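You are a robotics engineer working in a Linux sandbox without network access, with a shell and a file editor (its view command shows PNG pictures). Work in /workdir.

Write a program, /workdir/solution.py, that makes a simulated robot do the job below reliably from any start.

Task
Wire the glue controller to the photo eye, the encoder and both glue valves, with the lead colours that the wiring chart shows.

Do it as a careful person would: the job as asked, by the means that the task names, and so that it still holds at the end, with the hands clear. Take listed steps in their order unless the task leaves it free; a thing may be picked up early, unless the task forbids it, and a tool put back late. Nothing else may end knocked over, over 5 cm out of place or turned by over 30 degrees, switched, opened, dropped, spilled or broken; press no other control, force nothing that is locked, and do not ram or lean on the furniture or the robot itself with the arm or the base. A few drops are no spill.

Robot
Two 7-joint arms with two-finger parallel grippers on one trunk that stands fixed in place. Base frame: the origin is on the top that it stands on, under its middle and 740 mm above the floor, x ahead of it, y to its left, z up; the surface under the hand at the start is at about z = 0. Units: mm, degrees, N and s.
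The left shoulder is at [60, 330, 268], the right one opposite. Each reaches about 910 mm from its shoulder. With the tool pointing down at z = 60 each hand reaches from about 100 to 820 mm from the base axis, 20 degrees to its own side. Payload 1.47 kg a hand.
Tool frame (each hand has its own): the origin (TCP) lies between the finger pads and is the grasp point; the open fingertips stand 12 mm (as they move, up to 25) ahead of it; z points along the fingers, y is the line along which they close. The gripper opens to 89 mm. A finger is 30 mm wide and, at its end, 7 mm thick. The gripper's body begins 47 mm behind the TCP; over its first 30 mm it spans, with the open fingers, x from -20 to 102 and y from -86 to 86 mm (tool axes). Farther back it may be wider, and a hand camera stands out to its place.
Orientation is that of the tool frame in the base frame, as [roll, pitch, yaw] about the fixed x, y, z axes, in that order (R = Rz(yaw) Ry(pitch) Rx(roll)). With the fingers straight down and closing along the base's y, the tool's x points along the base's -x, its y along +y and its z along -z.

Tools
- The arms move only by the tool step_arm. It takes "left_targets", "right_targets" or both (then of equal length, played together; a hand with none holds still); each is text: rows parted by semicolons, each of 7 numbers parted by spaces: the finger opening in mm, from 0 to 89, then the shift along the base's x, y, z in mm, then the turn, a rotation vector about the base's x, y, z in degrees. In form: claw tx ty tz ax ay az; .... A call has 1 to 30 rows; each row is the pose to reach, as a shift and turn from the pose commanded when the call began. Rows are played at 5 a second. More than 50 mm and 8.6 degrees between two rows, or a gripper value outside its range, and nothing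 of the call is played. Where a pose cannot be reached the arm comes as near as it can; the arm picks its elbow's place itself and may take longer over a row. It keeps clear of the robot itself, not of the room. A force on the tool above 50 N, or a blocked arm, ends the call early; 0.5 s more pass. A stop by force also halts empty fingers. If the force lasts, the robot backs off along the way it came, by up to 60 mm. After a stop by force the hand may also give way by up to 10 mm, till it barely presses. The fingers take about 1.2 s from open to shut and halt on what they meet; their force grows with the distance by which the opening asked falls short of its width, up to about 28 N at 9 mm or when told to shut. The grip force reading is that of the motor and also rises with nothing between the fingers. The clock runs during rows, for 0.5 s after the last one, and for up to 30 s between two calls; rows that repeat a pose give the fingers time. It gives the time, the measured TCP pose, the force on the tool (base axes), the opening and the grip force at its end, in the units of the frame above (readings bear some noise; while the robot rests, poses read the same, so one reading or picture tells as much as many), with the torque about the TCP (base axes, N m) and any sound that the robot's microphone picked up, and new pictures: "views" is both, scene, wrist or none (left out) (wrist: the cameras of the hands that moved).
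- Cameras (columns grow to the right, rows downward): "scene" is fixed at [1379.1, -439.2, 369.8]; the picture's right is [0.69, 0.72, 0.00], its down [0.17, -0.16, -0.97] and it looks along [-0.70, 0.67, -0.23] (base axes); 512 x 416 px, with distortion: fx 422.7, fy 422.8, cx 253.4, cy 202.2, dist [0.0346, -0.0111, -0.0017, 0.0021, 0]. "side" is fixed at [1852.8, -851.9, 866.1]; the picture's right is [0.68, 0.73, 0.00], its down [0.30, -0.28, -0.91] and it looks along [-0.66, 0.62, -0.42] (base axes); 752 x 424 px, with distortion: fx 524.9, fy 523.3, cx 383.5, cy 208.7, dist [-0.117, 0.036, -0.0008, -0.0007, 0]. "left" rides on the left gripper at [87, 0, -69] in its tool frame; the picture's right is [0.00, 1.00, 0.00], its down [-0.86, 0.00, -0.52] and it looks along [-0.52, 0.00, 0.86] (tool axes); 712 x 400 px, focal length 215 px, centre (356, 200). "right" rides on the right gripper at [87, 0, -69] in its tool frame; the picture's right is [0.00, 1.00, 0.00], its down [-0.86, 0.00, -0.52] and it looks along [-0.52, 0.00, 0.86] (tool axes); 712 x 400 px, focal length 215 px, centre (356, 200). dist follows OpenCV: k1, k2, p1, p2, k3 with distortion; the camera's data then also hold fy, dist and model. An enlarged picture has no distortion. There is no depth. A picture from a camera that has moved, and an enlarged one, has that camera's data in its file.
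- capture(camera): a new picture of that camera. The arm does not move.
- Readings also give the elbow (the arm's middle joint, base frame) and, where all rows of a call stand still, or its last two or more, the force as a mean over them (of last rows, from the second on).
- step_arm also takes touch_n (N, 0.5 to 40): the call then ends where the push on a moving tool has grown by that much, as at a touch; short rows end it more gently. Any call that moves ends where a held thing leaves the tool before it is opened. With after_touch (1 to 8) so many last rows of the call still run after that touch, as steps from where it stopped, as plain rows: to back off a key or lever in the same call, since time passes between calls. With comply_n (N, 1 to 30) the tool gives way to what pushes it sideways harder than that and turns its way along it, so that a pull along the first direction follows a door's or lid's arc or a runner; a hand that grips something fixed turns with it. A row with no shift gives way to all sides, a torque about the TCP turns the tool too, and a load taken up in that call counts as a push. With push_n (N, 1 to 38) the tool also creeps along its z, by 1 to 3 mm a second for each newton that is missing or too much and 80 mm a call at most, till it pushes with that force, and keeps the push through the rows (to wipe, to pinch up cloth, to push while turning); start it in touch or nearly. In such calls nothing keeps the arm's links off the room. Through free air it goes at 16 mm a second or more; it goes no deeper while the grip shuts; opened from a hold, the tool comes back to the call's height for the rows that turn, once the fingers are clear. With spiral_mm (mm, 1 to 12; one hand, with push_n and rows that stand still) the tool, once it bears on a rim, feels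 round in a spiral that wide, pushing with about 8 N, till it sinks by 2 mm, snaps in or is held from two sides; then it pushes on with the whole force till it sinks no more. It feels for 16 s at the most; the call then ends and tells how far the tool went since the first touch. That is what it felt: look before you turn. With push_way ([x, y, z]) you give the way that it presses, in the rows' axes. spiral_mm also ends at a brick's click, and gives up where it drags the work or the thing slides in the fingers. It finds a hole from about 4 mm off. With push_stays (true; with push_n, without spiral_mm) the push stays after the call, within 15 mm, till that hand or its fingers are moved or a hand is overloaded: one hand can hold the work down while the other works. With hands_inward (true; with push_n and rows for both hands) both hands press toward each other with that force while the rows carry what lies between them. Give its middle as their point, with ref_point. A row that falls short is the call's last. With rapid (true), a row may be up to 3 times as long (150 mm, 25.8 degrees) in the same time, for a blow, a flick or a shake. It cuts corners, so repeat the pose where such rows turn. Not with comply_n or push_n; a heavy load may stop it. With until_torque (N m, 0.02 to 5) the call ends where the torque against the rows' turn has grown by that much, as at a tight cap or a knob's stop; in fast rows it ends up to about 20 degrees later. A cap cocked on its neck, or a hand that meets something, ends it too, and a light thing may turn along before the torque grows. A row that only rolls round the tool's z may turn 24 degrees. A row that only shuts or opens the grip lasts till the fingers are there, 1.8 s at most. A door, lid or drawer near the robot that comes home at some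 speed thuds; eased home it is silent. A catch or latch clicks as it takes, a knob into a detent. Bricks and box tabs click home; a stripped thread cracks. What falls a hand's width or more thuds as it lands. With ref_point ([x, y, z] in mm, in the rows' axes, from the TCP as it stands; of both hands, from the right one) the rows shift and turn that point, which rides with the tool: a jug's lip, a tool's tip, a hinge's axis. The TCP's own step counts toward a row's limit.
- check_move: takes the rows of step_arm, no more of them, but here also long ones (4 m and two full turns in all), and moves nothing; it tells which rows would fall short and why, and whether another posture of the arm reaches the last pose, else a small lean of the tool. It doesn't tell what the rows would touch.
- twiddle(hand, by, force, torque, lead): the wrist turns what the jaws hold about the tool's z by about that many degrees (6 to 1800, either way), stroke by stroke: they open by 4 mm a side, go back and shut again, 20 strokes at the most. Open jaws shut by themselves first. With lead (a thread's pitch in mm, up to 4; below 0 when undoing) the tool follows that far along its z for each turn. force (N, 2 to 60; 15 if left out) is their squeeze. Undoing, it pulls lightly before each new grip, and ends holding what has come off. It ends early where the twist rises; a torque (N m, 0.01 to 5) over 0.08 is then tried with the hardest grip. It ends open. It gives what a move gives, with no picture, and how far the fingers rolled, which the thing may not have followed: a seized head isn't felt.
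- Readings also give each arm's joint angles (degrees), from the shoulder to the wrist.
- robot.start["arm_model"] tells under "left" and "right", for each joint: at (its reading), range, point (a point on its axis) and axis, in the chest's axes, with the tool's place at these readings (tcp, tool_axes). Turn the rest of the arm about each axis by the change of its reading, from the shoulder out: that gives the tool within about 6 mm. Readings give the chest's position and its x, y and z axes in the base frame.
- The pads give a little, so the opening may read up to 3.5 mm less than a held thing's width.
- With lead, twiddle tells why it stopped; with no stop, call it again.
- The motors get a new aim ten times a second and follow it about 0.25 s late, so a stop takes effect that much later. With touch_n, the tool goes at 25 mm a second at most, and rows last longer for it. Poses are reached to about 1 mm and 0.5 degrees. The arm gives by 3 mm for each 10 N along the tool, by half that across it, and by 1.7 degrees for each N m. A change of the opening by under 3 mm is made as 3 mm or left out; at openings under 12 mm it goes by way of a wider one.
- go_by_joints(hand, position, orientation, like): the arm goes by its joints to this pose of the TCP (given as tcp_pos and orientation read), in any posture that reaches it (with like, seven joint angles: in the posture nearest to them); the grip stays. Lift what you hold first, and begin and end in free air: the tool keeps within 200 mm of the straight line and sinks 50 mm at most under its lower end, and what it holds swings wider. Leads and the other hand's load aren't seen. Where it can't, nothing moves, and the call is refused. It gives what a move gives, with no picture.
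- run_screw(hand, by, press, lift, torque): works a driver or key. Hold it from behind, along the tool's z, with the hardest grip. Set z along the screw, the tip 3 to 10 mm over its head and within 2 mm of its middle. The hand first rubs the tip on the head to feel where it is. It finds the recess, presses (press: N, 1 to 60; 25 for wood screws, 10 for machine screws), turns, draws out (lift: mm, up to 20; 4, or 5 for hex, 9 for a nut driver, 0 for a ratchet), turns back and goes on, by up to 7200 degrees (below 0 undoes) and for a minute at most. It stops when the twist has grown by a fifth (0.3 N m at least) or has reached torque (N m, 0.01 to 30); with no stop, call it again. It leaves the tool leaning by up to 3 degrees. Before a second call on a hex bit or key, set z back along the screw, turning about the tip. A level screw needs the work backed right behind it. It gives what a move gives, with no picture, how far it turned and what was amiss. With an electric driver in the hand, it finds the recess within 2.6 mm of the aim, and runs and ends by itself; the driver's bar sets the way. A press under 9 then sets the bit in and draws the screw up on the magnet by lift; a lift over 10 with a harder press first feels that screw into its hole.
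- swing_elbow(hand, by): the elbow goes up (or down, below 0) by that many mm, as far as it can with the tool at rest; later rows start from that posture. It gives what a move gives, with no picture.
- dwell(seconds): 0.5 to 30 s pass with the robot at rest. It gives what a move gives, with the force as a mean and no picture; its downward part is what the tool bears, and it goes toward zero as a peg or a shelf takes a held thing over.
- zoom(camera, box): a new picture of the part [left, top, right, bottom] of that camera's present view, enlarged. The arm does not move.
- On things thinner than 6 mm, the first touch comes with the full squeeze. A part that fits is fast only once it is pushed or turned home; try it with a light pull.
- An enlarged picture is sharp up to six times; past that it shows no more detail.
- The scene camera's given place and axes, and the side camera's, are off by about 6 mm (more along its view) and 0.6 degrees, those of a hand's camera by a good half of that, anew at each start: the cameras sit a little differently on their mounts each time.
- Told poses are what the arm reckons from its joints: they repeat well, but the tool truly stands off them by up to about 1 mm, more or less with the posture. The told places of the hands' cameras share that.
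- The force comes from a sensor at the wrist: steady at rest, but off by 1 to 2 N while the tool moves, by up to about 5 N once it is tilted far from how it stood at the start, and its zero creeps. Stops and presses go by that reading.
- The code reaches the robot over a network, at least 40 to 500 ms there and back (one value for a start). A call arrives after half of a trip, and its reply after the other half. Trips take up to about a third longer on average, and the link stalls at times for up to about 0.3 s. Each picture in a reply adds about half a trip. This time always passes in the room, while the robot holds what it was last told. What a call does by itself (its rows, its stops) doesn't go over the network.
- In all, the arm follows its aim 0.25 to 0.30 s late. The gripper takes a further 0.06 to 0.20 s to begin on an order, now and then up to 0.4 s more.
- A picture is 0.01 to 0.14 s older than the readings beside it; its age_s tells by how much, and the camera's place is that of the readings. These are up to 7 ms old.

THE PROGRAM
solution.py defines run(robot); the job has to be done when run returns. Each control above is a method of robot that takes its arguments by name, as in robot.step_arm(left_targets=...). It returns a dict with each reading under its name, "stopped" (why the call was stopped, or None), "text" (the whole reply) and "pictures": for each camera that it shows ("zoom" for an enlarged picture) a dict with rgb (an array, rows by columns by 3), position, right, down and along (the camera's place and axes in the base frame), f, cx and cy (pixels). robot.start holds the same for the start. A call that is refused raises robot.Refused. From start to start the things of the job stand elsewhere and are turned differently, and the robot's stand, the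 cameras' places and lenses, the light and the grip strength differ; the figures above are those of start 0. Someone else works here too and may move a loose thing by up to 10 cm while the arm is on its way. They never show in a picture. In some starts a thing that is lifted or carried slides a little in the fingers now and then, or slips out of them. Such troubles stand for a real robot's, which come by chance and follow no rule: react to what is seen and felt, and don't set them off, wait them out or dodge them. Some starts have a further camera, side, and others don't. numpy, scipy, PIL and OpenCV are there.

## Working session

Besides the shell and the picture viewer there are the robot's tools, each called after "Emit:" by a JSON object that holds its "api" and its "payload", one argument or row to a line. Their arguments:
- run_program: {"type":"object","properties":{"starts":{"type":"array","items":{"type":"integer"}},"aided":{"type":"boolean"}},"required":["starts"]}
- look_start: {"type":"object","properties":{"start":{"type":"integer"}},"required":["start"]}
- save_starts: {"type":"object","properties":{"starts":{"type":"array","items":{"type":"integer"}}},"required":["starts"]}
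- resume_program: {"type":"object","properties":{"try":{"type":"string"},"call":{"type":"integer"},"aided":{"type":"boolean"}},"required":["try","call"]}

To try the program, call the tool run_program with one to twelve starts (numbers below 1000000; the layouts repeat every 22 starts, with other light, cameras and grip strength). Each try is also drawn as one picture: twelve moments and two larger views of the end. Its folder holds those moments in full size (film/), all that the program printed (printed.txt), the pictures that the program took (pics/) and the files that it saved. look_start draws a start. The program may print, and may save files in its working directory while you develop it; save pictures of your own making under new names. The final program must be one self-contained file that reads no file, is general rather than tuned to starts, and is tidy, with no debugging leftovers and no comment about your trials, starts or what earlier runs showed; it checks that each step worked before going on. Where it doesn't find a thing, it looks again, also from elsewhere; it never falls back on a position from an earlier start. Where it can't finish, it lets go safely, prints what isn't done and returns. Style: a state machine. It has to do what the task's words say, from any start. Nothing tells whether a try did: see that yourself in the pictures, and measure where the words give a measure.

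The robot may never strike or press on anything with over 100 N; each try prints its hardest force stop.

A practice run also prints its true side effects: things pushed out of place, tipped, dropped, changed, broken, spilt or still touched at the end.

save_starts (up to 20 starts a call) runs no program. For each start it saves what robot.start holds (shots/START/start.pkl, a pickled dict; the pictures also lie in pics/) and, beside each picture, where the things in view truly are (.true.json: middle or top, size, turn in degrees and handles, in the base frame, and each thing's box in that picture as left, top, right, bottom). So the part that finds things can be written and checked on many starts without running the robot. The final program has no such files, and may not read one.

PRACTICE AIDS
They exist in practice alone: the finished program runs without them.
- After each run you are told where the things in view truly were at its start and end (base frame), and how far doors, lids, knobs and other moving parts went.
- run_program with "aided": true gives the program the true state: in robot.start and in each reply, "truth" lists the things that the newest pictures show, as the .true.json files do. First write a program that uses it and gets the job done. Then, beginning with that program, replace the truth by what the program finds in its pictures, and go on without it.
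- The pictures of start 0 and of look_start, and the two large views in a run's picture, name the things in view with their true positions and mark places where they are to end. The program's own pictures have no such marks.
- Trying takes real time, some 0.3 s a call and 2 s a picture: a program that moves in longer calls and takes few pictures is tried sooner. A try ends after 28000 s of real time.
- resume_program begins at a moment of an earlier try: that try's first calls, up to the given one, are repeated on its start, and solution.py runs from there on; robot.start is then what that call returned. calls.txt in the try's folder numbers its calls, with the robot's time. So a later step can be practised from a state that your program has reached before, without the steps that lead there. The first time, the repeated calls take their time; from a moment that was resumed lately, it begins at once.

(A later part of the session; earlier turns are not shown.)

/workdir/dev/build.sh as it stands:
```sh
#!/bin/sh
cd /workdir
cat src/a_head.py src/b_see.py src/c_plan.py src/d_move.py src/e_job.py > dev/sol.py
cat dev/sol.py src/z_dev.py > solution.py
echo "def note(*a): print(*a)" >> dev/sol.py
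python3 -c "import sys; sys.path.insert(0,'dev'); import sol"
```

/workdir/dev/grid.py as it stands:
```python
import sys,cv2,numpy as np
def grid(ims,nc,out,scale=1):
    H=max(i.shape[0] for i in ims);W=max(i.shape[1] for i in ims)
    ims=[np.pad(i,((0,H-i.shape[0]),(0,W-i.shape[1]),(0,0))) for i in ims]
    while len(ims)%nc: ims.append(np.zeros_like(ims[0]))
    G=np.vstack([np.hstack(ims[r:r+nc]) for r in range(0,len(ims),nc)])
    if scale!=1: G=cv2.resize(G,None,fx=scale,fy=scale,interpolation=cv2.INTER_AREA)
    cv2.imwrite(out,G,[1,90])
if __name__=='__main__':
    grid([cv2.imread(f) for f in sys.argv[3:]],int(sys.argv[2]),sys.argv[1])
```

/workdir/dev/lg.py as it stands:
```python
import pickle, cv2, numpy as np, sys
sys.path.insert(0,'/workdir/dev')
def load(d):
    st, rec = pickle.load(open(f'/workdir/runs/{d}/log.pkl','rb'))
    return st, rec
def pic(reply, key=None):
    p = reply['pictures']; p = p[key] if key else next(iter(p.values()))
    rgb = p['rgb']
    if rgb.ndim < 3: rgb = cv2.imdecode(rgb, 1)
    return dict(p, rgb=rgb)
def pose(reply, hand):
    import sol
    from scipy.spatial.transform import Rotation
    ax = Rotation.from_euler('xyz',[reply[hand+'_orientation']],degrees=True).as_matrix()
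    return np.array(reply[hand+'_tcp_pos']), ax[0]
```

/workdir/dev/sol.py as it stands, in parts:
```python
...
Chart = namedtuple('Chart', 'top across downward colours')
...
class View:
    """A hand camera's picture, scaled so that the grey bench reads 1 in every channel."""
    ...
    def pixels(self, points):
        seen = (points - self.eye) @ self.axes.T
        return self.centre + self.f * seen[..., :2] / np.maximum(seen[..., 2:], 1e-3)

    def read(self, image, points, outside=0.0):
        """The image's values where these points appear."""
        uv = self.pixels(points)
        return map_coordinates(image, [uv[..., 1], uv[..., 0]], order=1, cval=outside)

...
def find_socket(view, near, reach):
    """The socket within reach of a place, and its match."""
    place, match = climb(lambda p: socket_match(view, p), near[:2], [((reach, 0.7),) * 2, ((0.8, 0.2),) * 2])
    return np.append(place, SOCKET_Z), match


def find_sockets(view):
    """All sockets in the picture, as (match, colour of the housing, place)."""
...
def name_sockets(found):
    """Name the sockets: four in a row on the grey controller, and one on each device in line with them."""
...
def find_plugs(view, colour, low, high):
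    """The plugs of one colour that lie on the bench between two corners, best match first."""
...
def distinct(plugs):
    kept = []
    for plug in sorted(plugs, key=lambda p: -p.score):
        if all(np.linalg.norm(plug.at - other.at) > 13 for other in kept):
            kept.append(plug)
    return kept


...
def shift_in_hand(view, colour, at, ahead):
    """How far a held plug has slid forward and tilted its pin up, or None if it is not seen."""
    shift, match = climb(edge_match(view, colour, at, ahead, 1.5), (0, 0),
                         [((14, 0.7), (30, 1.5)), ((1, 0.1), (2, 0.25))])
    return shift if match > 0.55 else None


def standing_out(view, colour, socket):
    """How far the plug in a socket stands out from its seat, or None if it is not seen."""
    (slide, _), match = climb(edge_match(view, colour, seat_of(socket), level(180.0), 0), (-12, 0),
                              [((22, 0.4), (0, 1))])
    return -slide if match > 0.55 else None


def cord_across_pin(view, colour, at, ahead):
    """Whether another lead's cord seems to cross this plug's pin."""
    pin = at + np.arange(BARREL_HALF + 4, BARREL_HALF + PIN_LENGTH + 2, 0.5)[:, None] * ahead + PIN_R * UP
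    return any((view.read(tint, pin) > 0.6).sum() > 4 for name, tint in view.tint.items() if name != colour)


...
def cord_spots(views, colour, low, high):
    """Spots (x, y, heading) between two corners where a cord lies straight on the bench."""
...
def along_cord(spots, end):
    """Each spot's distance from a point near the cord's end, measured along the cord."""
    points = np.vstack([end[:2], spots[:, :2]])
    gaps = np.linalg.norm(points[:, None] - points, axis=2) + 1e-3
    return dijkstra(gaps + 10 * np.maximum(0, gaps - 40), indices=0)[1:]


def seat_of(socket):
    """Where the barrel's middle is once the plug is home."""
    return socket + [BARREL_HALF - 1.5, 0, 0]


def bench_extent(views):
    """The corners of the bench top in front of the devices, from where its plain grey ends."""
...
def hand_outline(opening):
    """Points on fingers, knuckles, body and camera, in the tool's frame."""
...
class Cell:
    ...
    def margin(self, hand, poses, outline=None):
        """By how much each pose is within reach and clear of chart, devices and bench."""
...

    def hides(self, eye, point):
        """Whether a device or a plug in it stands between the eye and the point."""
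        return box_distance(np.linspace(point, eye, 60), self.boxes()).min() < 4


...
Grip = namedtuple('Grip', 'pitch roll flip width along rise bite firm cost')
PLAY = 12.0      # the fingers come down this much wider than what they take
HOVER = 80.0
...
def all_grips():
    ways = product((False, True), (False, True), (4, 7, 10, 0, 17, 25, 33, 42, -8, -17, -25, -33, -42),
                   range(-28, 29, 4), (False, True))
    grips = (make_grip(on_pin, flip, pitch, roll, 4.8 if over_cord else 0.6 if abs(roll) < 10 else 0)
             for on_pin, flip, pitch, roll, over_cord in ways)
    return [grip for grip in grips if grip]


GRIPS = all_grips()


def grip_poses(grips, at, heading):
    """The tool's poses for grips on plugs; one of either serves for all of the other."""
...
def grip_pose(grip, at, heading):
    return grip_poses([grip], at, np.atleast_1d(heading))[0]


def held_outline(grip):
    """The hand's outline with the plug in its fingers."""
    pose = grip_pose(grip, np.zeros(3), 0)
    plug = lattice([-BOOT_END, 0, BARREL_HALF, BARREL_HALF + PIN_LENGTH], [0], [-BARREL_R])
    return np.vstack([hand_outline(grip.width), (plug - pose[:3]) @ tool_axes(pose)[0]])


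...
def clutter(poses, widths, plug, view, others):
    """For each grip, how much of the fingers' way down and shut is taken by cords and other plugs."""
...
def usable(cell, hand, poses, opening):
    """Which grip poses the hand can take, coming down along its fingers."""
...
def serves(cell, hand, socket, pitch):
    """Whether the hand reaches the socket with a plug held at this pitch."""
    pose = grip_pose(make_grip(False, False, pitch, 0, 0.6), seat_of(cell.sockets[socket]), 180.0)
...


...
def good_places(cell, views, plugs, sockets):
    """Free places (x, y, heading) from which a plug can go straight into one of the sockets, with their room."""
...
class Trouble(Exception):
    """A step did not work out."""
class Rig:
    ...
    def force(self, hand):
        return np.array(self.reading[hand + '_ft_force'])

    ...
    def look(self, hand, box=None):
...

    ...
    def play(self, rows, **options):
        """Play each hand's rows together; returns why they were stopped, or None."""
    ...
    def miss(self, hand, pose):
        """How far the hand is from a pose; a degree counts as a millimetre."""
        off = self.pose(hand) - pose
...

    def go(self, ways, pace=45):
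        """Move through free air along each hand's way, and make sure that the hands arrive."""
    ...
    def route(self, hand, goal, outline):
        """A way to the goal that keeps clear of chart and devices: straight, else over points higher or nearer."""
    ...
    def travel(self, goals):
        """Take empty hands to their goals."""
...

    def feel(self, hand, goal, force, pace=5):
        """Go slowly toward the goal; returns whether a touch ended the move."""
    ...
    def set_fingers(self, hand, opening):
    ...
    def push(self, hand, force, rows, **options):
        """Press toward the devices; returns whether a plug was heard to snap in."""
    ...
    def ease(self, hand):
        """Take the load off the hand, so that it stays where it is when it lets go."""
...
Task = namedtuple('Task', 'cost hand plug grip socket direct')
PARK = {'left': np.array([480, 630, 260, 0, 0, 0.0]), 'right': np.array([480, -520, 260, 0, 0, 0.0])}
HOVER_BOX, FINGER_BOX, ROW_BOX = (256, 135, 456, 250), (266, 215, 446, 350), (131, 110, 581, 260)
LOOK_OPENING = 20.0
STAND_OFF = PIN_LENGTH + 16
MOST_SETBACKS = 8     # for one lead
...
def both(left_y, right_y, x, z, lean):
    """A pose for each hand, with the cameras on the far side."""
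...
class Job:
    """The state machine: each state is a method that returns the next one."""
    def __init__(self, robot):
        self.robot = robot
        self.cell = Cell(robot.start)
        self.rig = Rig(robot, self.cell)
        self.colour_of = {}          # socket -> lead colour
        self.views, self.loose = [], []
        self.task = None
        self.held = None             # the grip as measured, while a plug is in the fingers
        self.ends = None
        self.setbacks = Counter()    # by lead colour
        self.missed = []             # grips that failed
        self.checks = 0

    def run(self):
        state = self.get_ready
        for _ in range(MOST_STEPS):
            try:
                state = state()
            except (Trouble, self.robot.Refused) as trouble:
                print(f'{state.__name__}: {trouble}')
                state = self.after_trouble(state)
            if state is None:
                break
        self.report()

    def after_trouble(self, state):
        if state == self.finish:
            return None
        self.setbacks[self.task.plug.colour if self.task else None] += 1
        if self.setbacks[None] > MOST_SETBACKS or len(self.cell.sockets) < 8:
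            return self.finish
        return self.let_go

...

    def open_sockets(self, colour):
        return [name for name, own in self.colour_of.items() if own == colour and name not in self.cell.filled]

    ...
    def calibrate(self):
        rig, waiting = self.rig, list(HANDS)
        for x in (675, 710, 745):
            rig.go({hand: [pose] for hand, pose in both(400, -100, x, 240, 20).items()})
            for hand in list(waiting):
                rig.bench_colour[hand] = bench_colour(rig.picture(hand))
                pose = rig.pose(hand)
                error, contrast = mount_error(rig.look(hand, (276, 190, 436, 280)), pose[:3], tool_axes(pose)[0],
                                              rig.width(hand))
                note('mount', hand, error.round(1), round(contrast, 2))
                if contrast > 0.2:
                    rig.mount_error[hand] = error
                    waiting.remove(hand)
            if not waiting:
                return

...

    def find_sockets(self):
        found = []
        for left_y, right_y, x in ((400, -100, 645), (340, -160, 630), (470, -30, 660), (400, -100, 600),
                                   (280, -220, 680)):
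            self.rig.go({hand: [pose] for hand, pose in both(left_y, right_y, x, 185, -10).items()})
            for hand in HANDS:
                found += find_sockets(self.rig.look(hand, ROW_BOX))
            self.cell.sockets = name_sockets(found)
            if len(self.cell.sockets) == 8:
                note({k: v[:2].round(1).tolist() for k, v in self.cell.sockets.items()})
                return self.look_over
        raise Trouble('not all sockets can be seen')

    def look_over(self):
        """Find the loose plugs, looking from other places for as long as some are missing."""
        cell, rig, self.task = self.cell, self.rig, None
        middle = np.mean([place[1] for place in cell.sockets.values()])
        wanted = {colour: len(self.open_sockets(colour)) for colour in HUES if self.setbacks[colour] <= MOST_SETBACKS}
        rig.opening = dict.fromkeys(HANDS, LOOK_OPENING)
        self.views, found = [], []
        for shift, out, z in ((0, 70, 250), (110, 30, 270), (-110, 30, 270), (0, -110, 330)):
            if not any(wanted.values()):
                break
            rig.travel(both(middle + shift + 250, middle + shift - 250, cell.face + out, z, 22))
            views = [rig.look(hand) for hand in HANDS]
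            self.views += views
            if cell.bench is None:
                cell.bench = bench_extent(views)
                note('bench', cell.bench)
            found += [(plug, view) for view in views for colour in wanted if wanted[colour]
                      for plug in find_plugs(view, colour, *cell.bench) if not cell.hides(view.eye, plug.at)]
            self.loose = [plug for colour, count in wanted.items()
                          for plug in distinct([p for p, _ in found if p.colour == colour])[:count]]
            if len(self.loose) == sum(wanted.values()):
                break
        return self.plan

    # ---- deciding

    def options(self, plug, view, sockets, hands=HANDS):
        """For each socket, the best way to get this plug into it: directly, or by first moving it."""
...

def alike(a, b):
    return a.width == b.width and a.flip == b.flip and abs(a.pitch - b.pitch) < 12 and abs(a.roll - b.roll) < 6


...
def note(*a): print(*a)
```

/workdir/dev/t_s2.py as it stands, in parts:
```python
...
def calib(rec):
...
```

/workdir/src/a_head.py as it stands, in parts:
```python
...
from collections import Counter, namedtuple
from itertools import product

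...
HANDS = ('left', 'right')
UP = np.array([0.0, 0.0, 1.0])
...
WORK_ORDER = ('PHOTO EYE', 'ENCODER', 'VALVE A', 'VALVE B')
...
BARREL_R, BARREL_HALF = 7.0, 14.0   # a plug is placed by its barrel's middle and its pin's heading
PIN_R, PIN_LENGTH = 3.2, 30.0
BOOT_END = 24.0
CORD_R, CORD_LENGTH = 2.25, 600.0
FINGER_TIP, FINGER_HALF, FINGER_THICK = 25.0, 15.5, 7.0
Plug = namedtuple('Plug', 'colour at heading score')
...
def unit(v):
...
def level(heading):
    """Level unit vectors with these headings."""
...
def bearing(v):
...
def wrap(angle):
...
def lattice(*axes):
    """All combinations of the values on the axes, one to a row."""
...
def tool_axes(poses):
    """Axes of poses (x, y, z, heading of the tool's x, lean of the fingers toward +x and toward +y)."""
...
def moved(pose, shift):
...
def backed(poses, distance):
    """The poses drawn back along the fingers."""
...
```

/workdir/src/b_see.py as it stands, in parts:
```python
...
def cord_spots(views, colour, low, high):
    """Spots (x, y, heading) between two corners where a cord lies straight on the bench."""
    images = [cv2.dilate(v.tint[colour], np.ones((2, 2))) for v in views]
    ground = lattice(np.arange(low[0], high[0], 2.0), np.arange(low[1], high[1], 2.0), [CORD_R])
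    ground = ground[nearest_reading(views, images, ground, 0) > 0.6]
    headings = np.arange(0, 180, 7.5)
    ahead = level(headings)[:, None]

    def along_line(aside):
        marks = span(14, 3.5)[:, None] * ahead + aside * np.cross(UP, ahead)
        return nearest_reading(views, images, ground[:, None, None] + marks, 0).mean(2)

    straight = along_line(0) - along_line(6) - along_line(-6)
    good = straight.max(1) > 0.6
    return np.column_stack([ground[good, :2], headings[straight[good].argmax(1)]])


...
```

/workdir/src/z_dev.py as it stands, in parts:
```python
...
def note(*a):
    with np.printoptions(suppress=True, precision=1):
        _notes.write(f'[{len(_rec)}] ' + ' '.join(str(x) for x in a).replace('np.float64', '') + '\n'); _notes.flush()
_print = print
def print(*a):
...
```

```bash
cd /workdir; python3 - <<'E'
p='src/c_plan.py'; s=open(p).read()
s=s.replace('''    def hides(self, eye, point):''','''    def within_reach(self, hand, pose):
        """The pose, or the nearest one to look from that is drawn up and in toward the shoulder."""
        inward = unit((self.shoulder[hand] - pose[:3]) * [1, 1, 0])
        poses = np.array([moved(pose, way * inward + up * UP) for way, up in lattice(range(0, 200, 15), (0, 40, 90))])
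        return poses[np.argmax(self.margin(hand, poses, hand_outline(30)) > 2)]

    def hides(self, eye, point):''')
s=s.replace('''GRIPS = all_grips()
''','''GRIPS = all_grips()
CORD_GRIP = Grip(0, 0, False, 2 * CORD_R, 0, FINGER_TIP - CORD_R - 0.7, CORD_R + 0.7, False, 0)
BOOT_GRIP = Grip(4, 0, False, 2 * PIN_R, -BARREL_HALF - 3 - FINGER_HALF - 2, FINGER_TIP - 6, 6, False, 0)
''')
s=s.replace('''def held_outline(grip):''','''def slipped(grip, slide, tilt):
    """The grip after the plug has slid forward and tilted its pin up."""
    along, rise, _ = Rotation.from_euler('z', -tilt, degrees=True).apply([grip.along - slide, grip.rise, 0])
    return grip._replace(pitch=grip.pitch - tilt, along=along, rise=rise)


def held_outline(grip):''')
open(p,'w').write(s)

p='src/e_job.py'; s=open(p).read()
head=s[:s.index("    def find_sockets(self):")]
tail=s[s.index("def alike(a, b):"):]
head=head.replace('''        self.ends = None
''','')
head=head.replace('''        self.checks = 0
''','''        self.phantoms = []           # seeming plugs that a close look did not bear out
        self.hand_at = {}            # socket -> the hand that filled it
        self.unchecked = []          # filled sockets that have not been looked at since
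''')
head=head.replace("if contrast > 0.2:","if contrast > 0.15:")
head=head.replace('''        self.setbacks[self.task.plug.colour if self.task else None] += 1
''','''        self.setbacks[self.colour] += 1
''')
head=head.replace('''        self.task = None
        self.held = None ''','''        self.colour = self.task = None   # the lead in work, and what is being done with it
        self.held = None ''')
body='''    def find_sockets(self):
        cell, rig, found = self.cell, self.rig, []
        for left_y, right_y, x in ((400, -100, 645), (330, -170, 630), (470, -30, 630), (400, -100, 600),
                                   (260, -240, 640)):
            rig.go({hand: [cell.within_reach(hand, pose)] for hand, pose in both(left_y, right_y, x, 185, -10).items()})
            for hand in HANDS:
                found += find_sockets(rig.look(hand, ROW_BOX))
            named = name_sockets(found)
            if len(named) == 8:
                cell.sockets = named
                note({k: v[:2].round(1).tolist() for k, v in self.cell.sockets.items()})
                return self.look_over
        raise Trouble('not all sockets can be seen')

    def look_over(self):
        """Find the loose plugs, looking from other places for as long as some are missing."""
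        cell, rig = self.cell, self.rig
        middle = np.mean([place[1] for place in cell.sockets.values()])
        wanted = {colour: len(self.open_sockets(colour)) for colour in self.leads_left()}
        rig.opening = dict.fromkeys(HANDS, LOOK_OPENING)
        self.colour = self.task = None
        self.views, self.loose, found = [], [], []
        for shift, out, z in ((0, 70, 250), (110, 30, 270), (-110, 30, 270), (0, -110, 330)):
            if len(self.loose) == sum(wanted.values()):
                break
            poses = both(middle + shift + 250, middle + shift - 250, cell.face + out, z, 22)
            rig.travel({hand: cell.within_reach(hand, pose) for hand, pose in poses.items()})
            views = [rig.look(hand) for hand in HANDS]
            self.views += views
            if cell.bench is None:
                cell.bench = bench_extent(views)
                note('bench', cell.bench)
            found += [plug for view in views for colour in wanted for plug in find_plugs(view, colour, *cell.bench)
                      if not cell.hides(view.eye, plug.at) and not self.is_phantom(plug)]
            self.loose = [plug for colour, count in wanted.items()
                          for plug in distinct([p for p in found if p.colour == colour])[:count]]
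        note('loose', len(self.views), *(f'{p.colour[0]}({p.at[0]:.0f},{p.at[1]:.0f},{p.heading:.0f}|{p.score:.1f})' for p in self.loose))
        return self.plan

    def is_phantom(self, plug):
        return any(other.colour == plug.colour and np.linalg.norm(other.at - plug.at) < 20
                   and plug.score < other.score + 0.2 for other in self.phantoms)

    # ---- deciding

    def view_of(self, point):
        return min(self.views[:2], key=lambda view: np.linalg.norm(view.eye - point))

    def options(self, plug, view, sockets, hands=HANDS):
        """For each socket, the best way to get this plug into it: directly, or by first moving it."""
        cell = self.cell
        poses = grip_poses(GRIPS, plug.at, plug.heading)
        others = [other for other in self.loose if np.linalg.norm(other.at - plug.at) > 13]
        costs = np.array([grip.cost for grip in GRIPS])
        costs += clutter(poses, np.array([grip.width for grip in GRIPS]), plug, view, others)
        best = {}
        for hand in hands:
            good = usable(cell, hand, poses, 2 * BARREL_R + PLAY)
            failed = [task.grip for task in self.missed
                      if task.hand == hand and np.linalg.norm(task.plug.at - plug.at) < 30]
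            for socket in sockets:
                reaches = {pitch: serves(cell, hand, socket, pitch) for pitch in {g.pitch for g in GRIPS if g.firm}}
                for i in np.flatnonzero(good):
                    grip = GRIPS[i]
                    direct = grip.firm and reaches[grip.pitch]
                    cost = costs[i] + 3 * (not direct) + 1.5 * sum(alike(grip, other) for other in failed)
                    if socket not in best or cost < best[socket].cost:
                        best[socket] = Task(cost, hand, plug, grip, socket, direct)
        return best

    def plan(self):
        """Take the leads in their order, and of each first the plug that lies nearer to the devices."""
        if not self.leads_left():
            return self.inspect if self.unchecked else self.finish
        self.colour = self.leads_left()[0]
        sockets = self.open_sockets(self.colour)
        plugs = sorted((plug for plug in self.loose if plug.colour == self.colour), key=lambda plug: plug.at[0])
        ways = [self.options(plug, self.view_of(plug.at), sockets) for plug in plugs]
        stuck = [plug for plug, way in zip(plugs, ways) if not way]
        if stuck or len(plugs) < len(sockets):
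            return self.plan_tow(stuck[0] if stuck else None)

        def cost(task):
            # Drawing the first plug far forward would swing the other one away.
            pull = (self.cell.sockets[task.socket] - task.plug.at) @ level(task.plug.heading)
            return task.cost + sum(other.cost + max(0, pull - 100) / 15
                                   for way in ways[1:] for name, other in way.items() if name != task.socket)

        self.task = min(ways[0].values(), key=cost)
        return self.pick

    def plan_tow(self, plug):
        """Choose where to take the cord of a plug that cannot be gripped, or (None) not even be seen."""
        cell, colour = self.cell, self.colour
        low, high = np.array([cell.face + 10, cell.bench[0][1]]), cell.bench[1]
        spots = cord_spots(self.views[:2], colour, low, high)
        if not len(spots):
            raise Trouble(f'the {colour} lead cannot be found')
        if plug:
            end, hidden = plug.at - BOOT_END * level(plug.heading), 0
        else:
            to_edge = np.minimum(spots[:, :2] - low + [60, 0], high - spots[:, :2]).min(1)
            end, hidden = np.append(spots[to_edge.argmin(), :2], 0), CORD_LENGTH / 2
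        lengths = along_cord(spots, end)
        for i in np.argsort(lengths)[::5]:
            at = np.append(spots[i, :2], CORD_R)
            tried = any(np.linalg.norm(task.plug.at - at) < 25 for task in self.missed if task.grip == CORD_GRIP)
            for hand, heading in product(HANDS, spots[i, 2] + np.array([0, -180])):
                cord, pose = Plug(colour, at, heading, 0), grip_poses([CORD_GRIP], at, [heading])
                if (30 < lengths[i] < CORD_LENGTH and not tried and usable(cell, hand, pose, 2 * CORD_R + PLAY + 6)[0]
                        and clutter(pose, np.array([2 * CORD_R]), cord, self.view_of(at), self.loose)[0] < 1):
                    self.task = Task(0, hand, cord, CORD_GRIP, None, False)
                    return partial(self.tow, end, lengths[i] + hidden)
        raise Trouble(f'the {colour} cord cannot be gripped')

    # ---- handling a plug

    def hover(self, hand, pose):
        """Bring the hand over a grip pose, the other one out of its way, and take a close look."""
        idle = HANDS[hand == 'left']
        self.rig.travel({hand: self.cell.within_reach(hand, backed(pose, HOVER)), idle: PARK[idle]})
        return self.rig.look(hand, HOVER_BOX)

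    def pick(self):
        """Look at the plug from close above and take it."""
        rig, task, view = self.rig, self.task, None
        for _ in range(3):
            pose = grip_pose(task.grip, task.plug.at, task.plug.heading)
            if view and rig.miss(task.hand, backed(pose, HOVER)) < 25:
                break
            rig.opening[task.hand] = task.grip.width + PLAY
            view = self.hover(task.hand, pose)
            seen = find_plugs(view, self.colour, task.plug.at - 30, task.plug.at + 30)
            if not seen:
                self.phantoms.append(task.plug)
                raise Trouble('the plug is no longer where it was')
            plug = min(seen, key=lambda p: np.linalg.norm(p.at - task.plug.at))
            task = self.options(plug, view, [task.socket], [task.hand]).get(task.socket)
            if task is None:
                raise Trouble('the plug cannot be gripped where it is')
            note('pick', task.hand, plug.colour, plug.at.round(1), round(plug.heading), task.socket, task.direct,
                 task.grip[:4], round(task.cost, 1))
        self.task = task
        self.take(draw_back=cord_across_pin(view, self.colour, task.plug.at, level(task.plug.heading)))
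        return self.insert if task.direct else self.lay

    def take(self, draw_back=False):
        """Feel down to the bench, shut the fingers and lift, if need be drawing the pin from under a cord first."""
        rig, (_, hand, plug, grip, _, _) = self.rig, self.task
        self.missed.append(self.task)
        self.unchecked = list(self.cell.filled)
        pose = grip_pose(grip, plug.at, plug.heading)
        dip = PLAY / 2 * abs(np.sin(np.radians(grip.roll)))   # the lower finger rises by this as it shuts
        rig.opening[hand] = grip.width + PLAY
        rig.travel({hand: backed(pose, 45)})
        rig.go({hand: [backed(pose, 19)]})
        touched = rig.feel(hand, moved(pose, UP * (dip + 0.7)), 6)
        short = rig.pose(hand)[2] - pose[2] - dip
        if short < 2:
            rig.play({hand: rig.rows(hand, [pose], 5)})
        elif grip.bite - short < 1.5:
            raise Trouble('the fingers came down on something')
        f0 = rig.force(hand)
        rig.set_fingers(hand, 0)
        note('  closed', touched, round(short, 1), f0, rig.force(hand), rig.width(hand), (rig.pose(hand) - pose).round(1)[:3], 'DRAW' * draw_back)
        self.held = grip._replace(rise=grip.rise + rig.pose(hand)[2] - pose[2])
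        self.check_hold()
        clear = moved(pose, 4 * UP - (PIN_LENGTH + 8) * level(plug.heading))
        if draw_back and usable(self.cell, hand, clear[None], grip.width)[0]:
            rig.go({hand: [moved(pose, 3 * UP), clear, backed(clear, HOVER)]}, pace=20)
        else:
            rig.go({hand: [backed(pose, HOVER)]}, pace=25)
        self.check_hold()

    def check_hold(self):
        width = self.rig.width(self.task.hand)
        if not -2.5 < width - self.held.width < 1.2:
            self.held = None
            raise Trouble(f'the fingers do not hold the lead as they should ({width:.1f} mm)')

    def held_plug(self):
        """The place and direction of the plug in the fingers."""
        pose, own = self.rig.pose(self.task.hand), grip_pose(self.held, np.zeros(3), 0)
        turn = tool_axes(pose)[0] @ tool_axes(own)[0].T
        return pose[:3] - turn @ own[:3], turn[:, 0]

    def carry(self, goal, *then):
        hand = self.task.hand
        self.rig.go({hand: self.rig.route(hand, goal, held_outline(self.held)) + list(then)}, pace=32)
        self.check_hold()

    def put_down(self, pose):
        rig, hand = self.rig, self.task.hand
        self.carry(backed(pose, HOVER), backed(pose, 15))
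        rig.feel(hand, pose, 5)
        rig.set_fingers(hand, self.held.width + PLAY)
        self.held = None
        rig.go({hand: [backed(pose, HOVER)]})

    def tethered(self, places, length):
        """Which places are farther than this from a socket that holds the lead's other plug."""
        return np.any([np.linalg.norm(places - self.cell.sockets[name], axis=1) > length if name in self.cell.filled
                       else np.zeros(len(places), bool) for name, own in self.colour_of.items() if own == self.colour], 0)

    def lay(self):
        """Put the plug down where it lies free and can be taken straight to its socket."""
        cell, (_, hand, plug, _, socket, _) = self.cell, self.task
        places, room = good_places(cell, self.views[:2], self.loose, [socket])
        at = places * [1, 1, 0] + (BARREL_R + 0.5) * UP
        shift = at - plug.at
        cost = (np.linalg.norm(shift, axis=1) + 0.7 * abs(wrap(places[:, 2] - plug.heading)) - 7 * room
                + 0.5 * np.maximum(0, -shift @ level(plug.heading)))
        order = np.argsort(cost)
        order = order[~self.tethered(at[order], 0.75 * CORD_LENGTH)][:600]
        poses = np.zeros((0, 6))
        if len(order):
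            poses = np.stack([grip_poses([self.held._replace(roll=roll)], at[order], places[order, 2])
                              for roll in (0, self.held.roll / 2)], 1).reshape(-1, 6)
            poses = poses[usable(cell, hand, poses, self.held.width + PLAY)]
        if not len(poses):
            raise Trouble('there is no free place for the plug')
        self.put_down(poses[0])
        note('  laid', self.rig.pose(hand).round())
        self.missed.pop()
        return self.look_over

    def tow(self, end, length):
        """Take the cord, and drag the plug that trails this far behind into the open."""
        rig, cell, (_, hand, cord, grip, _, _) = self.rig, self.cell, self.task
        rig.opening[hand] = grip.width + PLAY
        view = self.hover(hand, grip_pose(grip, cord.at, cord.heading))
        spots = cord_spots([view], self.colour, cord.at - 12, cord.at + 12)
        if not len(spots):
            self.missed.append(self.task)
            raise Trouble('the cord is no longer where it was')
        gaps = np.linalg.norm(spots[:, :2] - cord.at[:2], axis=1)
        x, y, _ = spots[gaps < gaps.min() + 5].mean(0)
        turn = (spots[gaps.argmin(), 2] - cord.heading + 90) % 180 - 90
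        cord = cord._replace(at=np.array([x, y, CORD_R]), heading=cord.heading + turn)
        self.task = self.task._replace(plug=cord)

        low, high = cell.bench
        goals = lattice(np.arange(cell.face + 70, high[0] - 50, 20), np.arange(low[1] + 50, high[1] - 50, 20), [12])
        trail = end - goals
        distance = np.linalg.norm(trail, axis=1)
        plug_x = goals[:, 0] + trail[:, 0] * np.minimum(1, length / distance)
        cost = (abs(plug_x - cell.face - 100) + np.maximum(0, length - distance)
                + 0.15 * np.linalg.norm(goals - cord.at, axis=1))
        forward = np.sign(level(cord.heading) @ (end - cord.at))
        poses = grip_poses([grip], goals, bearing(forward * trail))
        good = usable(cell, hand, poses, grip.width + PLAY) & ~self.tethered(goals, max(250, CORD_LENGTH - length - 60))
        if not good.any():
            self.missed.append(self.task)
            raise Trouble('there is nowhere to drag the cord')
        note('tow', hand, cord.at.round(), round(cord.heading), round(length), poses[good][cost[good].argmin()].round())
        self.take()
        self.put_down(poses[good][cost[good].argmin()])
        self.setbacks[self.colour] += 1
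        return self.look_over

    def at_socket(self, grip, out, up=0):
        """The tool's pose with a plug that stands this far out from its seat."""
        return grip_pose(grip._replace(roll=0), seat_of(self.cell.sockets[self.task.socket]) + [out, 0, up], 180.0)

    def line_up(self):
        """Look at plug and socket, and correct the aim till the pin points at the hole."""
        rig, cell, hand, name = self.rig, self.cell, self.task.hand, self.task.socket
        for _ in range(3):
            view = rig.look(hand, FINGER_BOX)
            shift = shift_in_hand(view, self.colour, *self.held_plug())
            place, match = find_socket(view, cell.sockets[name], 7)
            note('  stand-off', shift, (place - cell.sockets[name]).round(1)[:2], round(match, 2))
            if shift is None:
                raise Trouble('the plug cannot be seen in the fingers')
            self.held = slipped(self.held, *shift)
            if cord_across_pin(view, self.colour, *self.held_plug()):
                raise Trouble('a cord has caught on the pin')
            aside = place[1] - cell.sockets[name][1] if match > 0.55 else 0
            cell.sockets[name][1] += aside
            way = [self.at_socket(self.held, out) for out in (STAND_OFF, 5)]
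            if (abs(self.held.along - self.task.grip.along) > 10 or not -6 < self.held.pitch < 18
                    or cell.margin(hand, way).min() < -3):
                raise Trouble('the plug has slipped in the fingers')
            if abs(aside) < 2.5 and abs(shift[1]) < 5:
                return
            rig.go({hand: way[:1]})

    def insert(self):
        """Line the pin up with the socket, feel it in and push it home."""
        rig, cell, hand, name = self.rig, self.cell, self.task.hand, self.task.socket

        def out():
            return self.held_plug()[0][0] - seat_of(cell.sockets[name])[0]

        self.carry(self.at_socket(self.held, STAND_OFF, 40), self.at_socket(self.held, STAND_OFF))
        self.line_up()
        rig.go({hand: [self.at_socket(self.held, PIN_LENGTH + 8)]})
        touched = rig.feel(hand, self.at_socket(self.held, PIN_LENGTH - 12), 7, pace=4)
        note('  felt', touched, round(out(), 1), rig.force(hand))
        if out() > PIN_LENGTH - 8:
            rig.push(hand, 10, 4, spiral_mm=7)
            note('  spiral', round(out(), 1), rig.force(hand), rig.reading['stopped'], (rig.pose(hand) - self.at_socket(self.held, out())).round(1))
        home = entered = out() <= PIN_LENGTH - 8
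        if entered:
            for rows in (9, 6):
                home = rig.push(hand, 34, rows, comply_n=1)
                note('  push', home, round(out(), 1), rig.force(hand), (rig.pose(hand) - self.at_socket(self.held, out())).round(1))
                if home:
                    break
        rig.ease(hand)
        if entered and not home:
            proud = standing_out(rig.look(hand, FINGER_BOX), self.colour, cell.sockets[name])
            note('  proud', proud)
            entered = proud is not None and proud < PIN_LENGTH - 10
        if not entered:
            rig.go({hand: [moved(rig.aim[hand], (STAND_OFF - out(), 0, 0)), self.at_socket(self.held, STAND_OFF, 40)]},
                   pace=10)
            raise Trouble('the pin did not find the socket')
        cell.filled.add(name)
        self.hand_at[name] = hand
        self.unchecked.append(name)
        self.missed.pop()
        self.leave_socket()
        note('  done', name, rig.reading['t'])
        return self.look_over if home else self.inspect

    def leave_socket(self):
        rig, hand, self.held = self.rig, self.task.hand, None
        rig.set_fingers(hand, 2 * BARREL_R + PLAY)
        rig.go({hand: [moved(rig.aim[hand], (3, 0, 25)), moved(rig.aim[hand], (20, 0, 75))]})

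    def inspect(self):
        """Look closely at a filled socket: a plug that stands out is pressed home, a lost one fetched again."""
        cell, name = self.cell, self.unchecked.pop()
        hand, self.colour = self.hand_at[name], self.colour_of[name]
        self.task = Task(0, hand, None, BOOT_GRIP, name, True)
        self.rig.opening[hand] = 2 * BARREL_R + PLAY
        for out, up in ((-8, 0), (15, -15)):
            view = self.hover(hand, self.at_socket(BOOT_GRIP, out, up))
            proud = standing_out(view, self.colour, cell.sockets[name])
            note('inspect', name, proud)
            if proud is not None:
                break
        if proud is None and find_socket(view, cell.sockets[name], 3)[1] > 0.7:
            cell.filled.remove(name)
            raise Trouble(f'the plug has come out of {name}')
        if proud is not None and proud > 5:
            cell.filled.remove(name)
            if self.setbacks[self.colour] <= MOST_SETBACKS:
                return partial(self.press_home, proud)
        return self.inspect if self.unchecked and not self.leads_left() else self.look_over

    def press_home(self, proud):
        """Shut the fingers round the boot of a plug that stands out, and push on the barrel's shoulder."""
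        rig, hand, name = self.rig, self.task.hand, self.task.socket
        self.cell.filled.add(name)
        self.unchecked.append(name)
        self.setbacks[self.colour] += 1
        pose = self.at_socket(BOOT_GRIP, proud)
        rig.go({hand: [moved(pose, 45 * UP), moved(pose, 20 * UP)]})
        rig.feel(hand, pose, 8)
        rig.set_fingers(hand, 0)
        w = rig.width(hand)
        home = rig.push(hand, 38, 10, comply_n=1)
        note('  press', w, home, rig.force(hand), (rig.pose(hand) - pose).round(1))
        rig.ease(hand)
        self.leave_socket()
        return self.inspect

    def let_go(self):
        """After a setback: put back what the hand holds, open it and draw it up."""
        rig, task = self.rig, self.task
        if task:
            hand = task.hand
            if self.held and rig.width(hand) > self.held.width - 2.5:
                pose = grip_pose(self.held, task.plug.at + 0.5 * UP, task.plug.heading)
                try:
                    self.put_down(pose)
                except Trouble:
                    rig.feel(hand, moved(rig.aim[hand], -UP * (rig.aim[hand][2] - pose[2])), 5)
            self.held = self.task = None
            if rig.opening[hand] == 0:
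                rig.set_fingers(hand, max(rig.width(hand), BARREL_R) + PLAY)
            if rig.aim[hand][2] < HOVER:
                rig.go({hand: [backed(rig.aim[hand], HOVER - 20)]}, pace=25)
        return self.look_over

    def finish(self):
        if self.cell.chart:
            self.rig.travel(PARK)


'''
head=head.replace('''    def open_sockets(self, colour):''','''    def leads_left(self):
        """The colours of the leads that are still to be done, in their order."""
        return [colour for colour in map(self.colour_of.get, WORK_ORDER)
                if self.open_sockets(colour) and self.setbacks[colour] <= MOST_SETBACKS]

    def open_sockets(self, colour):''')
head=head.replace("print(f'{state.__name__}: {trouble}')","print(f'Setback: {trouble}')")
open(p,'w').write(head+body+tail)
p='src/a_head.py'; s=open(p).read()
s=s.replace("from itertools import product","from functools import partial\nfrom itertools import product")
open(p,'w').write(s)
E
sh dev/build.sh; python3 -m pyflakes dev/sol.py 2>/dev/null | head; sed -n 15,60p src/e_job.py
```

```text
    return {hand: np.array([x, y, z, 0, lean, 0.0]) for hand, y in zip(HANDS, (left_y, right_y))}


class Job:
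    """The state machine: each state is a method that returns the next one."""

    def __init__(self, robot):
        self.robot = robot
        self.cell = Cell(robot.start)
        self.rig = Rig(robot, self.cell)
        self.colour_of = {}          # socket -> lead colour
        self.views, self.loose = [], []
        self.colour = self.task = None   # the lead in work, and what is being done with it
        self.held = None             # the grip as measured, while a plug is in the fingers
        self.setbacks = Counter()    # by lead colour
        self.missed = []             # grips that failed
        self.phantoms = []           # seeming plugs that a close look did not bear out
        self.hand_at = {}            # socket -> the hand that filled it
        self.unchecked = []          # filled sockets that have not been looked at since

    def run(self):
        state = self.get_ready
        for _ in range(MOST_STEPS):
            try:
                state = state()
            except (Trouble, self.robot.Refused) as trouble:
                print(f'Setback: {trouble}')
                state = self.after_trouble(state)
            if state is None:
                break
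        self.report()

    def after_trouble(self, state):
        if state == self.finish:
            return None
        self.setbacks[self.colour] += 1
        if self.setbacks[None] > MOST_SETBACKS or len(self.cell.sockets) < 8:
            return self.finish
        return self.let_go

    def report(self):
        left = [f'{a} to {b}' for a, b in ROWS if not {a, b} <= self.cell.filled]
        print('Not done: ' + ', '.join(left) if left else 'All four leads are plugged in.')

    def leads_left(self):
        """The colours of the leads that are still to be done, in their order."""
```

```bash
cd /workdir; sed -i 's/hand_outline(30)) > 2)\]/hand_outline(2 * BARREL_R + PLAY)) >= 0)]/' src/c_plan.py; sh dev/build.sh; cat > dev/replay.py <<'E'
"""Offline smoke test: feed recorded pictures to the planner."""
from lg import *
import sol
from t_s2 import calib
st,rec=load('014_start0'); C=calib(rec)
st=dict(st)
class R: start=st; Refused=ValueError
j=sol.Job(R); c=j.cell
c.sockets={n:np.array([566.5,y,45]) for n,y in zip(['PHOTO EYE','VALVE B','GLUE 1','TRIGGER','GLUE 2','SPEED','VALVE A','ENCODER'],[-195,-65,69,123,177,231,365,494.])}
f=sol.level(np.array(10.)); c.chart=sol.Chart(np.array([270,14,265.]),np.cross(sol.UP,f),f*.5-sol.UP*.866,None)
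for names,col in zip(sol.ROWS,('red','yellow','blue','green')): j.colour_of.update(dict.fromkeys(names,col))
j.views=[sol.View(pic(rec[i][2]),*C[rec[i][1]['camera']]) for i in (15,16)]
c.bench=sol.bench_extent(j.views)
j.loose=[p for col in sol.HUES for p in sol.distinct([p for v in j.views for p in sol.find_plugs(v,col,*c.bench) if not c.hides(v.eye,p.at)])[:2]]
import time
for col in sol.HUES:
    j.colour=col; t=time.process_time()
    for plug in (min((p for p in j.loose if p.colour==col),key=lambda p:p.at[0]),None):
        try:
            r=j.plan_tow(plug); print(col,plug and plug.at.round(),j.task.hand,j.task.plug.at.round(),j.task.plug.heading,r.args,round(time.process_time()-t,1))
        except sol.Trouble as e: print(col,e)
j.plan(); print(j.task)
print(c.within_reach('left',np.array([640,580,185,0,-5,0.])))
for n in c.sockets:
    for h in sol.HANDS:
        if sol.serves(c,h,n,4):
            j.task=sol.Task(0,h,None,None,n,True); p=sol.backed(j.at_socket(sol.BOOT_GRIP,-8),80); print(n,h,(c.within_reach(h,p)-p).round()[:3],c.margin(h,j.at_socket(sol.BOOT_GRIP,0),sol.hand_outline(8)).round())
E
python3 dev/replay.py 2>&1 | sed 's/np.float64//g'
```

```text
red [751. 281.   7.] left [750. 344.   2.] 90.0 (array([750.66237595, 304.48641454,   7.        ]), (39.514919088610625)) 0.3
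red None left [750. 338.   2.] 90.0 (array([808.5, 316. ,   0. ]), (514.0784892245447)) 0.7
yellow the yellow cord cannot be gripped
yellow the yellow cord cannot be gripped
green the green lead cannot be found
green the green lead cannot be found
blue the blue cord cannot be gripped
blue the blue cord cannot be gripped
Task(cost=(0.4), hand='right', plug=Plug(colour='yellow', at=array([639.49561067,  -7.87430613,   7.        ]), heading=(92.0), score=1.5655471086502075), grip=Grip(pitch=4, roll=0, flip=False, width=14.0, along=(-11.206154622630407), rise=(19.620326599529548), bite=(6.4), firm=np.True_, cost=(0.4)), socket='PHOTO EYE', direct=np.True_)
[640. 580. 185.   0.  -5.   0.]
PHOTO EYE right [0. 0. 0.] [23.]
VALVE B right [0. 0. 0.] [23.]
GLUE 1 left [0. 0. 0.] [28.]
TRIGGER left [0. 0. 0.] [28.]
GLUE 2 left [0. 0. 0.] [28.]
SPEED left [0. 0. 0.] [28.]
VALVE A left [0. 0. 0.] [23.]
ENCODER left [0. 0. 0.] [23.]
```

```bash
cd /workdir; ls runs/014_start0/pics | grep png | sed -n 5,18p | tr '\n' ' '; cat >> dev/lg.py <<'E'
def png(d, rec, i):
    """Picture of call i (1-based) without JPEG loss, if saved."""
    import glob
    p = pic(rec[i-1][2]); fs = glob.glob(f'/workdir/runs/{d}/pics/{i:03d}_*.png')
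    return dict(p, rgb=cv2.imread(fs[0])[..., ::-1].copy()) if fs else p
E
cat > dev/t_cord.py <<'E'
from lg import *
import sol
from t_s2 import calib
from grid import grid
d='014_start0'; st,rec=load(d); C=calib(rec)
views=[sol.View(png(d,rec,i),*C[rec[i-1][1]['camera']]) for i in (16,17)]
print([abs(png(d,rec,i)['rgb'].astype(int)-pic(rec[i-1][2])['rgb']).mean() for i in (16,17)])
ims=[png(d,rec,i)['rgb'][...,::-1].copy() for i in (16,17)]
out=[im.copy() for im in ims]
for col in sol.HUES:
    sp=sol.cord_spots(views,col,(577,-440),(876,740)); print(col,len(sp))
    for v,im in zip(views,out):
        for u in v.pixels(np.column_stack([sp[:,:2],np.full(len(sp),2.25)])): cv2.circle(im,tuple(np.round(u).astype(int)),1,(255,0,255),-1)
grid([i[:260] for i in ims+out],2,'/workdir/view/show.png')
E
python3 dev/t_cord.py
```

```text
007_left.png 008_zoom.png 009_right.png 010_zoom.png 012_zoom.png 013_zoom.png 016_zoom.png 017_zoom.png 019_left.png 020_right.png 023_zoom.png 030_zoom.png 034_zoom.png 048_left.png [np.float64(37.11562382958802), np.float64(42.422213249063674)]
red 0
yellow 12
green 201
blue 0
```

View /workdir/view/show.png

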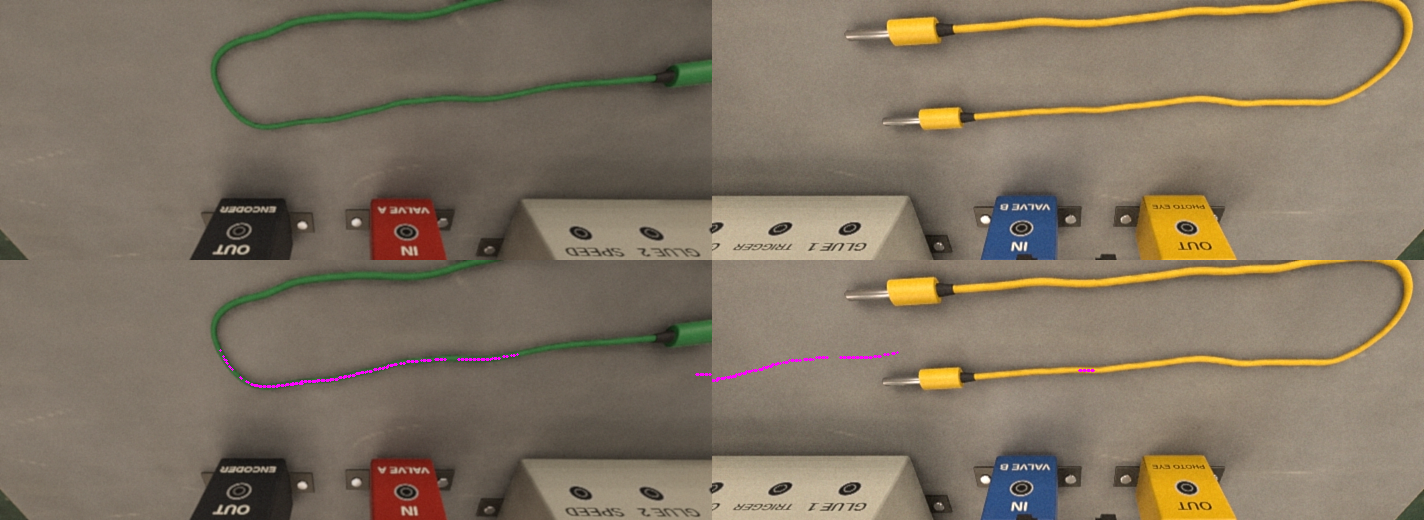

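```bash
cd /workdir; python3 - <<'E'
p='dev/lg.py'; s=open(p).read()
s=s[:s.index("def png(")]+'''def png(d, rec, i):
    """Picture of call i (1-based) without JPEG loss, if saved."""
    import glob
    p = pic(rec[i-1][2]); k = sum(len(r['pictures']) for _, _, r in rec[:i-1])
    fs = [f for f in sorted(glob.glob(f'/workdir/runs/{d}/pics/*.png')) if '/000_' not in f]
    for f in fs[max(0, k-3):k+4]:
        im = cv2.imread(f)[..., ::-1]
        if im.shape == p['rgb'].shape and abs(im.astype(int) - p['rgb']).mean() < 4: return dict(p, rgb=im.copy())
    return p
'''
open(p,'w').write(s)
E
python3 dev/t_cord.py
```

```text
[np.float64(1.1383824906367042), np.float64(1.4154260299625467)]
red 564
yellow 375
green 170
blue 466
```

View /workdir/view/show.png

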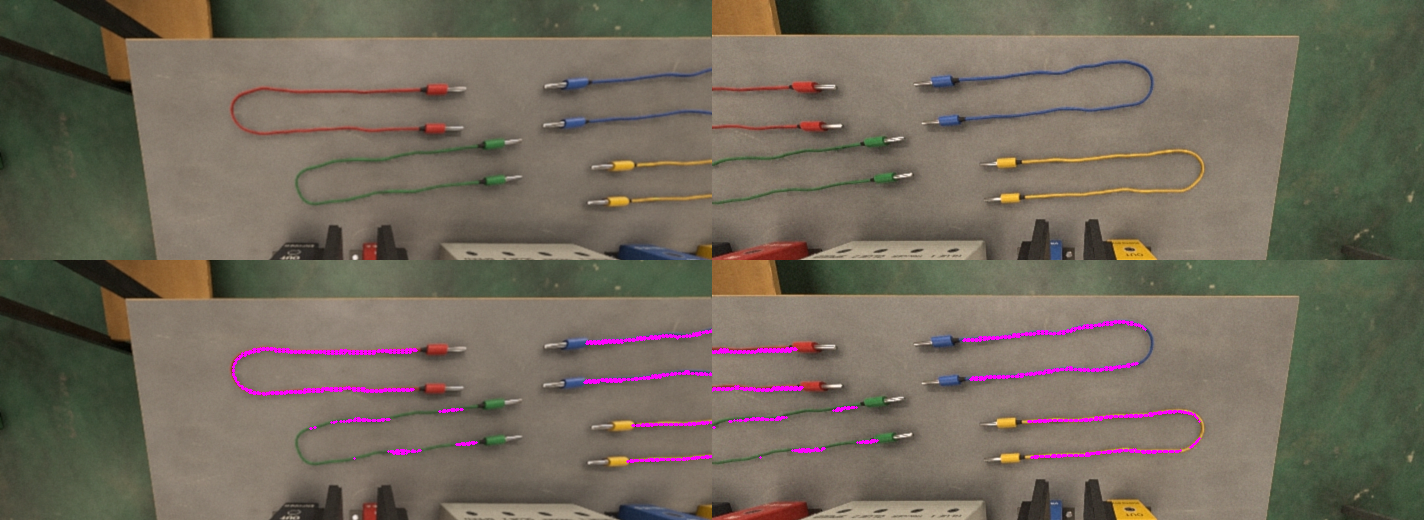

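```bash
cd /workdir; sed -i 's/images = \[cv2.dilate(v.tint\[colour\], np.ones((2, 2))) for v in views\]/images = [np.clip(3 * v.tint[colour], 0, 1) for v in views]/' src/b_see.py; sed -i "s/j.views=\[sol.View(pic(rec\[i\]\[2\]),/j.views=[sol.View(png('014_start0',rec,i+1),/" dev/replay.py; sh dev/build.sh; python3 dev/t_cord.py; python3 dev/replay.py 2>&1 | sed 's/np.float64//g' | head -8
```

```text
[np.float64(1.1383824906367042), np.float64(1.4154260299625467)]
red 639
yellow 652
green 361
blue 627
red [751. 281.   7.] left [750. 338.   2.] 90.0 (array([750.24283182, 304.48819797,   7.        ]), (33.51378876849597)) 0.4
red None left [742. 532.   2.] 97.5 (array([810.5, 536. ,   0. ]), (436.6683924112073)) 0.8
yellow [640.  -8.   7.] left [642. -64.   2.] 97.5 (array([640.33805635, -31.9987939 ,   7.        ]), (32.075151465683305)) 0.4
yellow None left [642. -74.   2.] 97.5 (array([638.5, -42. ,   0. ]), (332.2500309931942)) 0.8
green [674. 180.   7.] left [666. 234.   2.] 97.5 (array([670.18124061, 204.1142001 ,   7.        ]), (30.112668300563094)) 0.3
green None left [636. 432.   2.] 97.5 (array([632.5, 462. ,   0. ]), (330.2664919008431)) 0.6
blue the blue cord cannot be gripped
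blue the blue cord cannot be gripped
```

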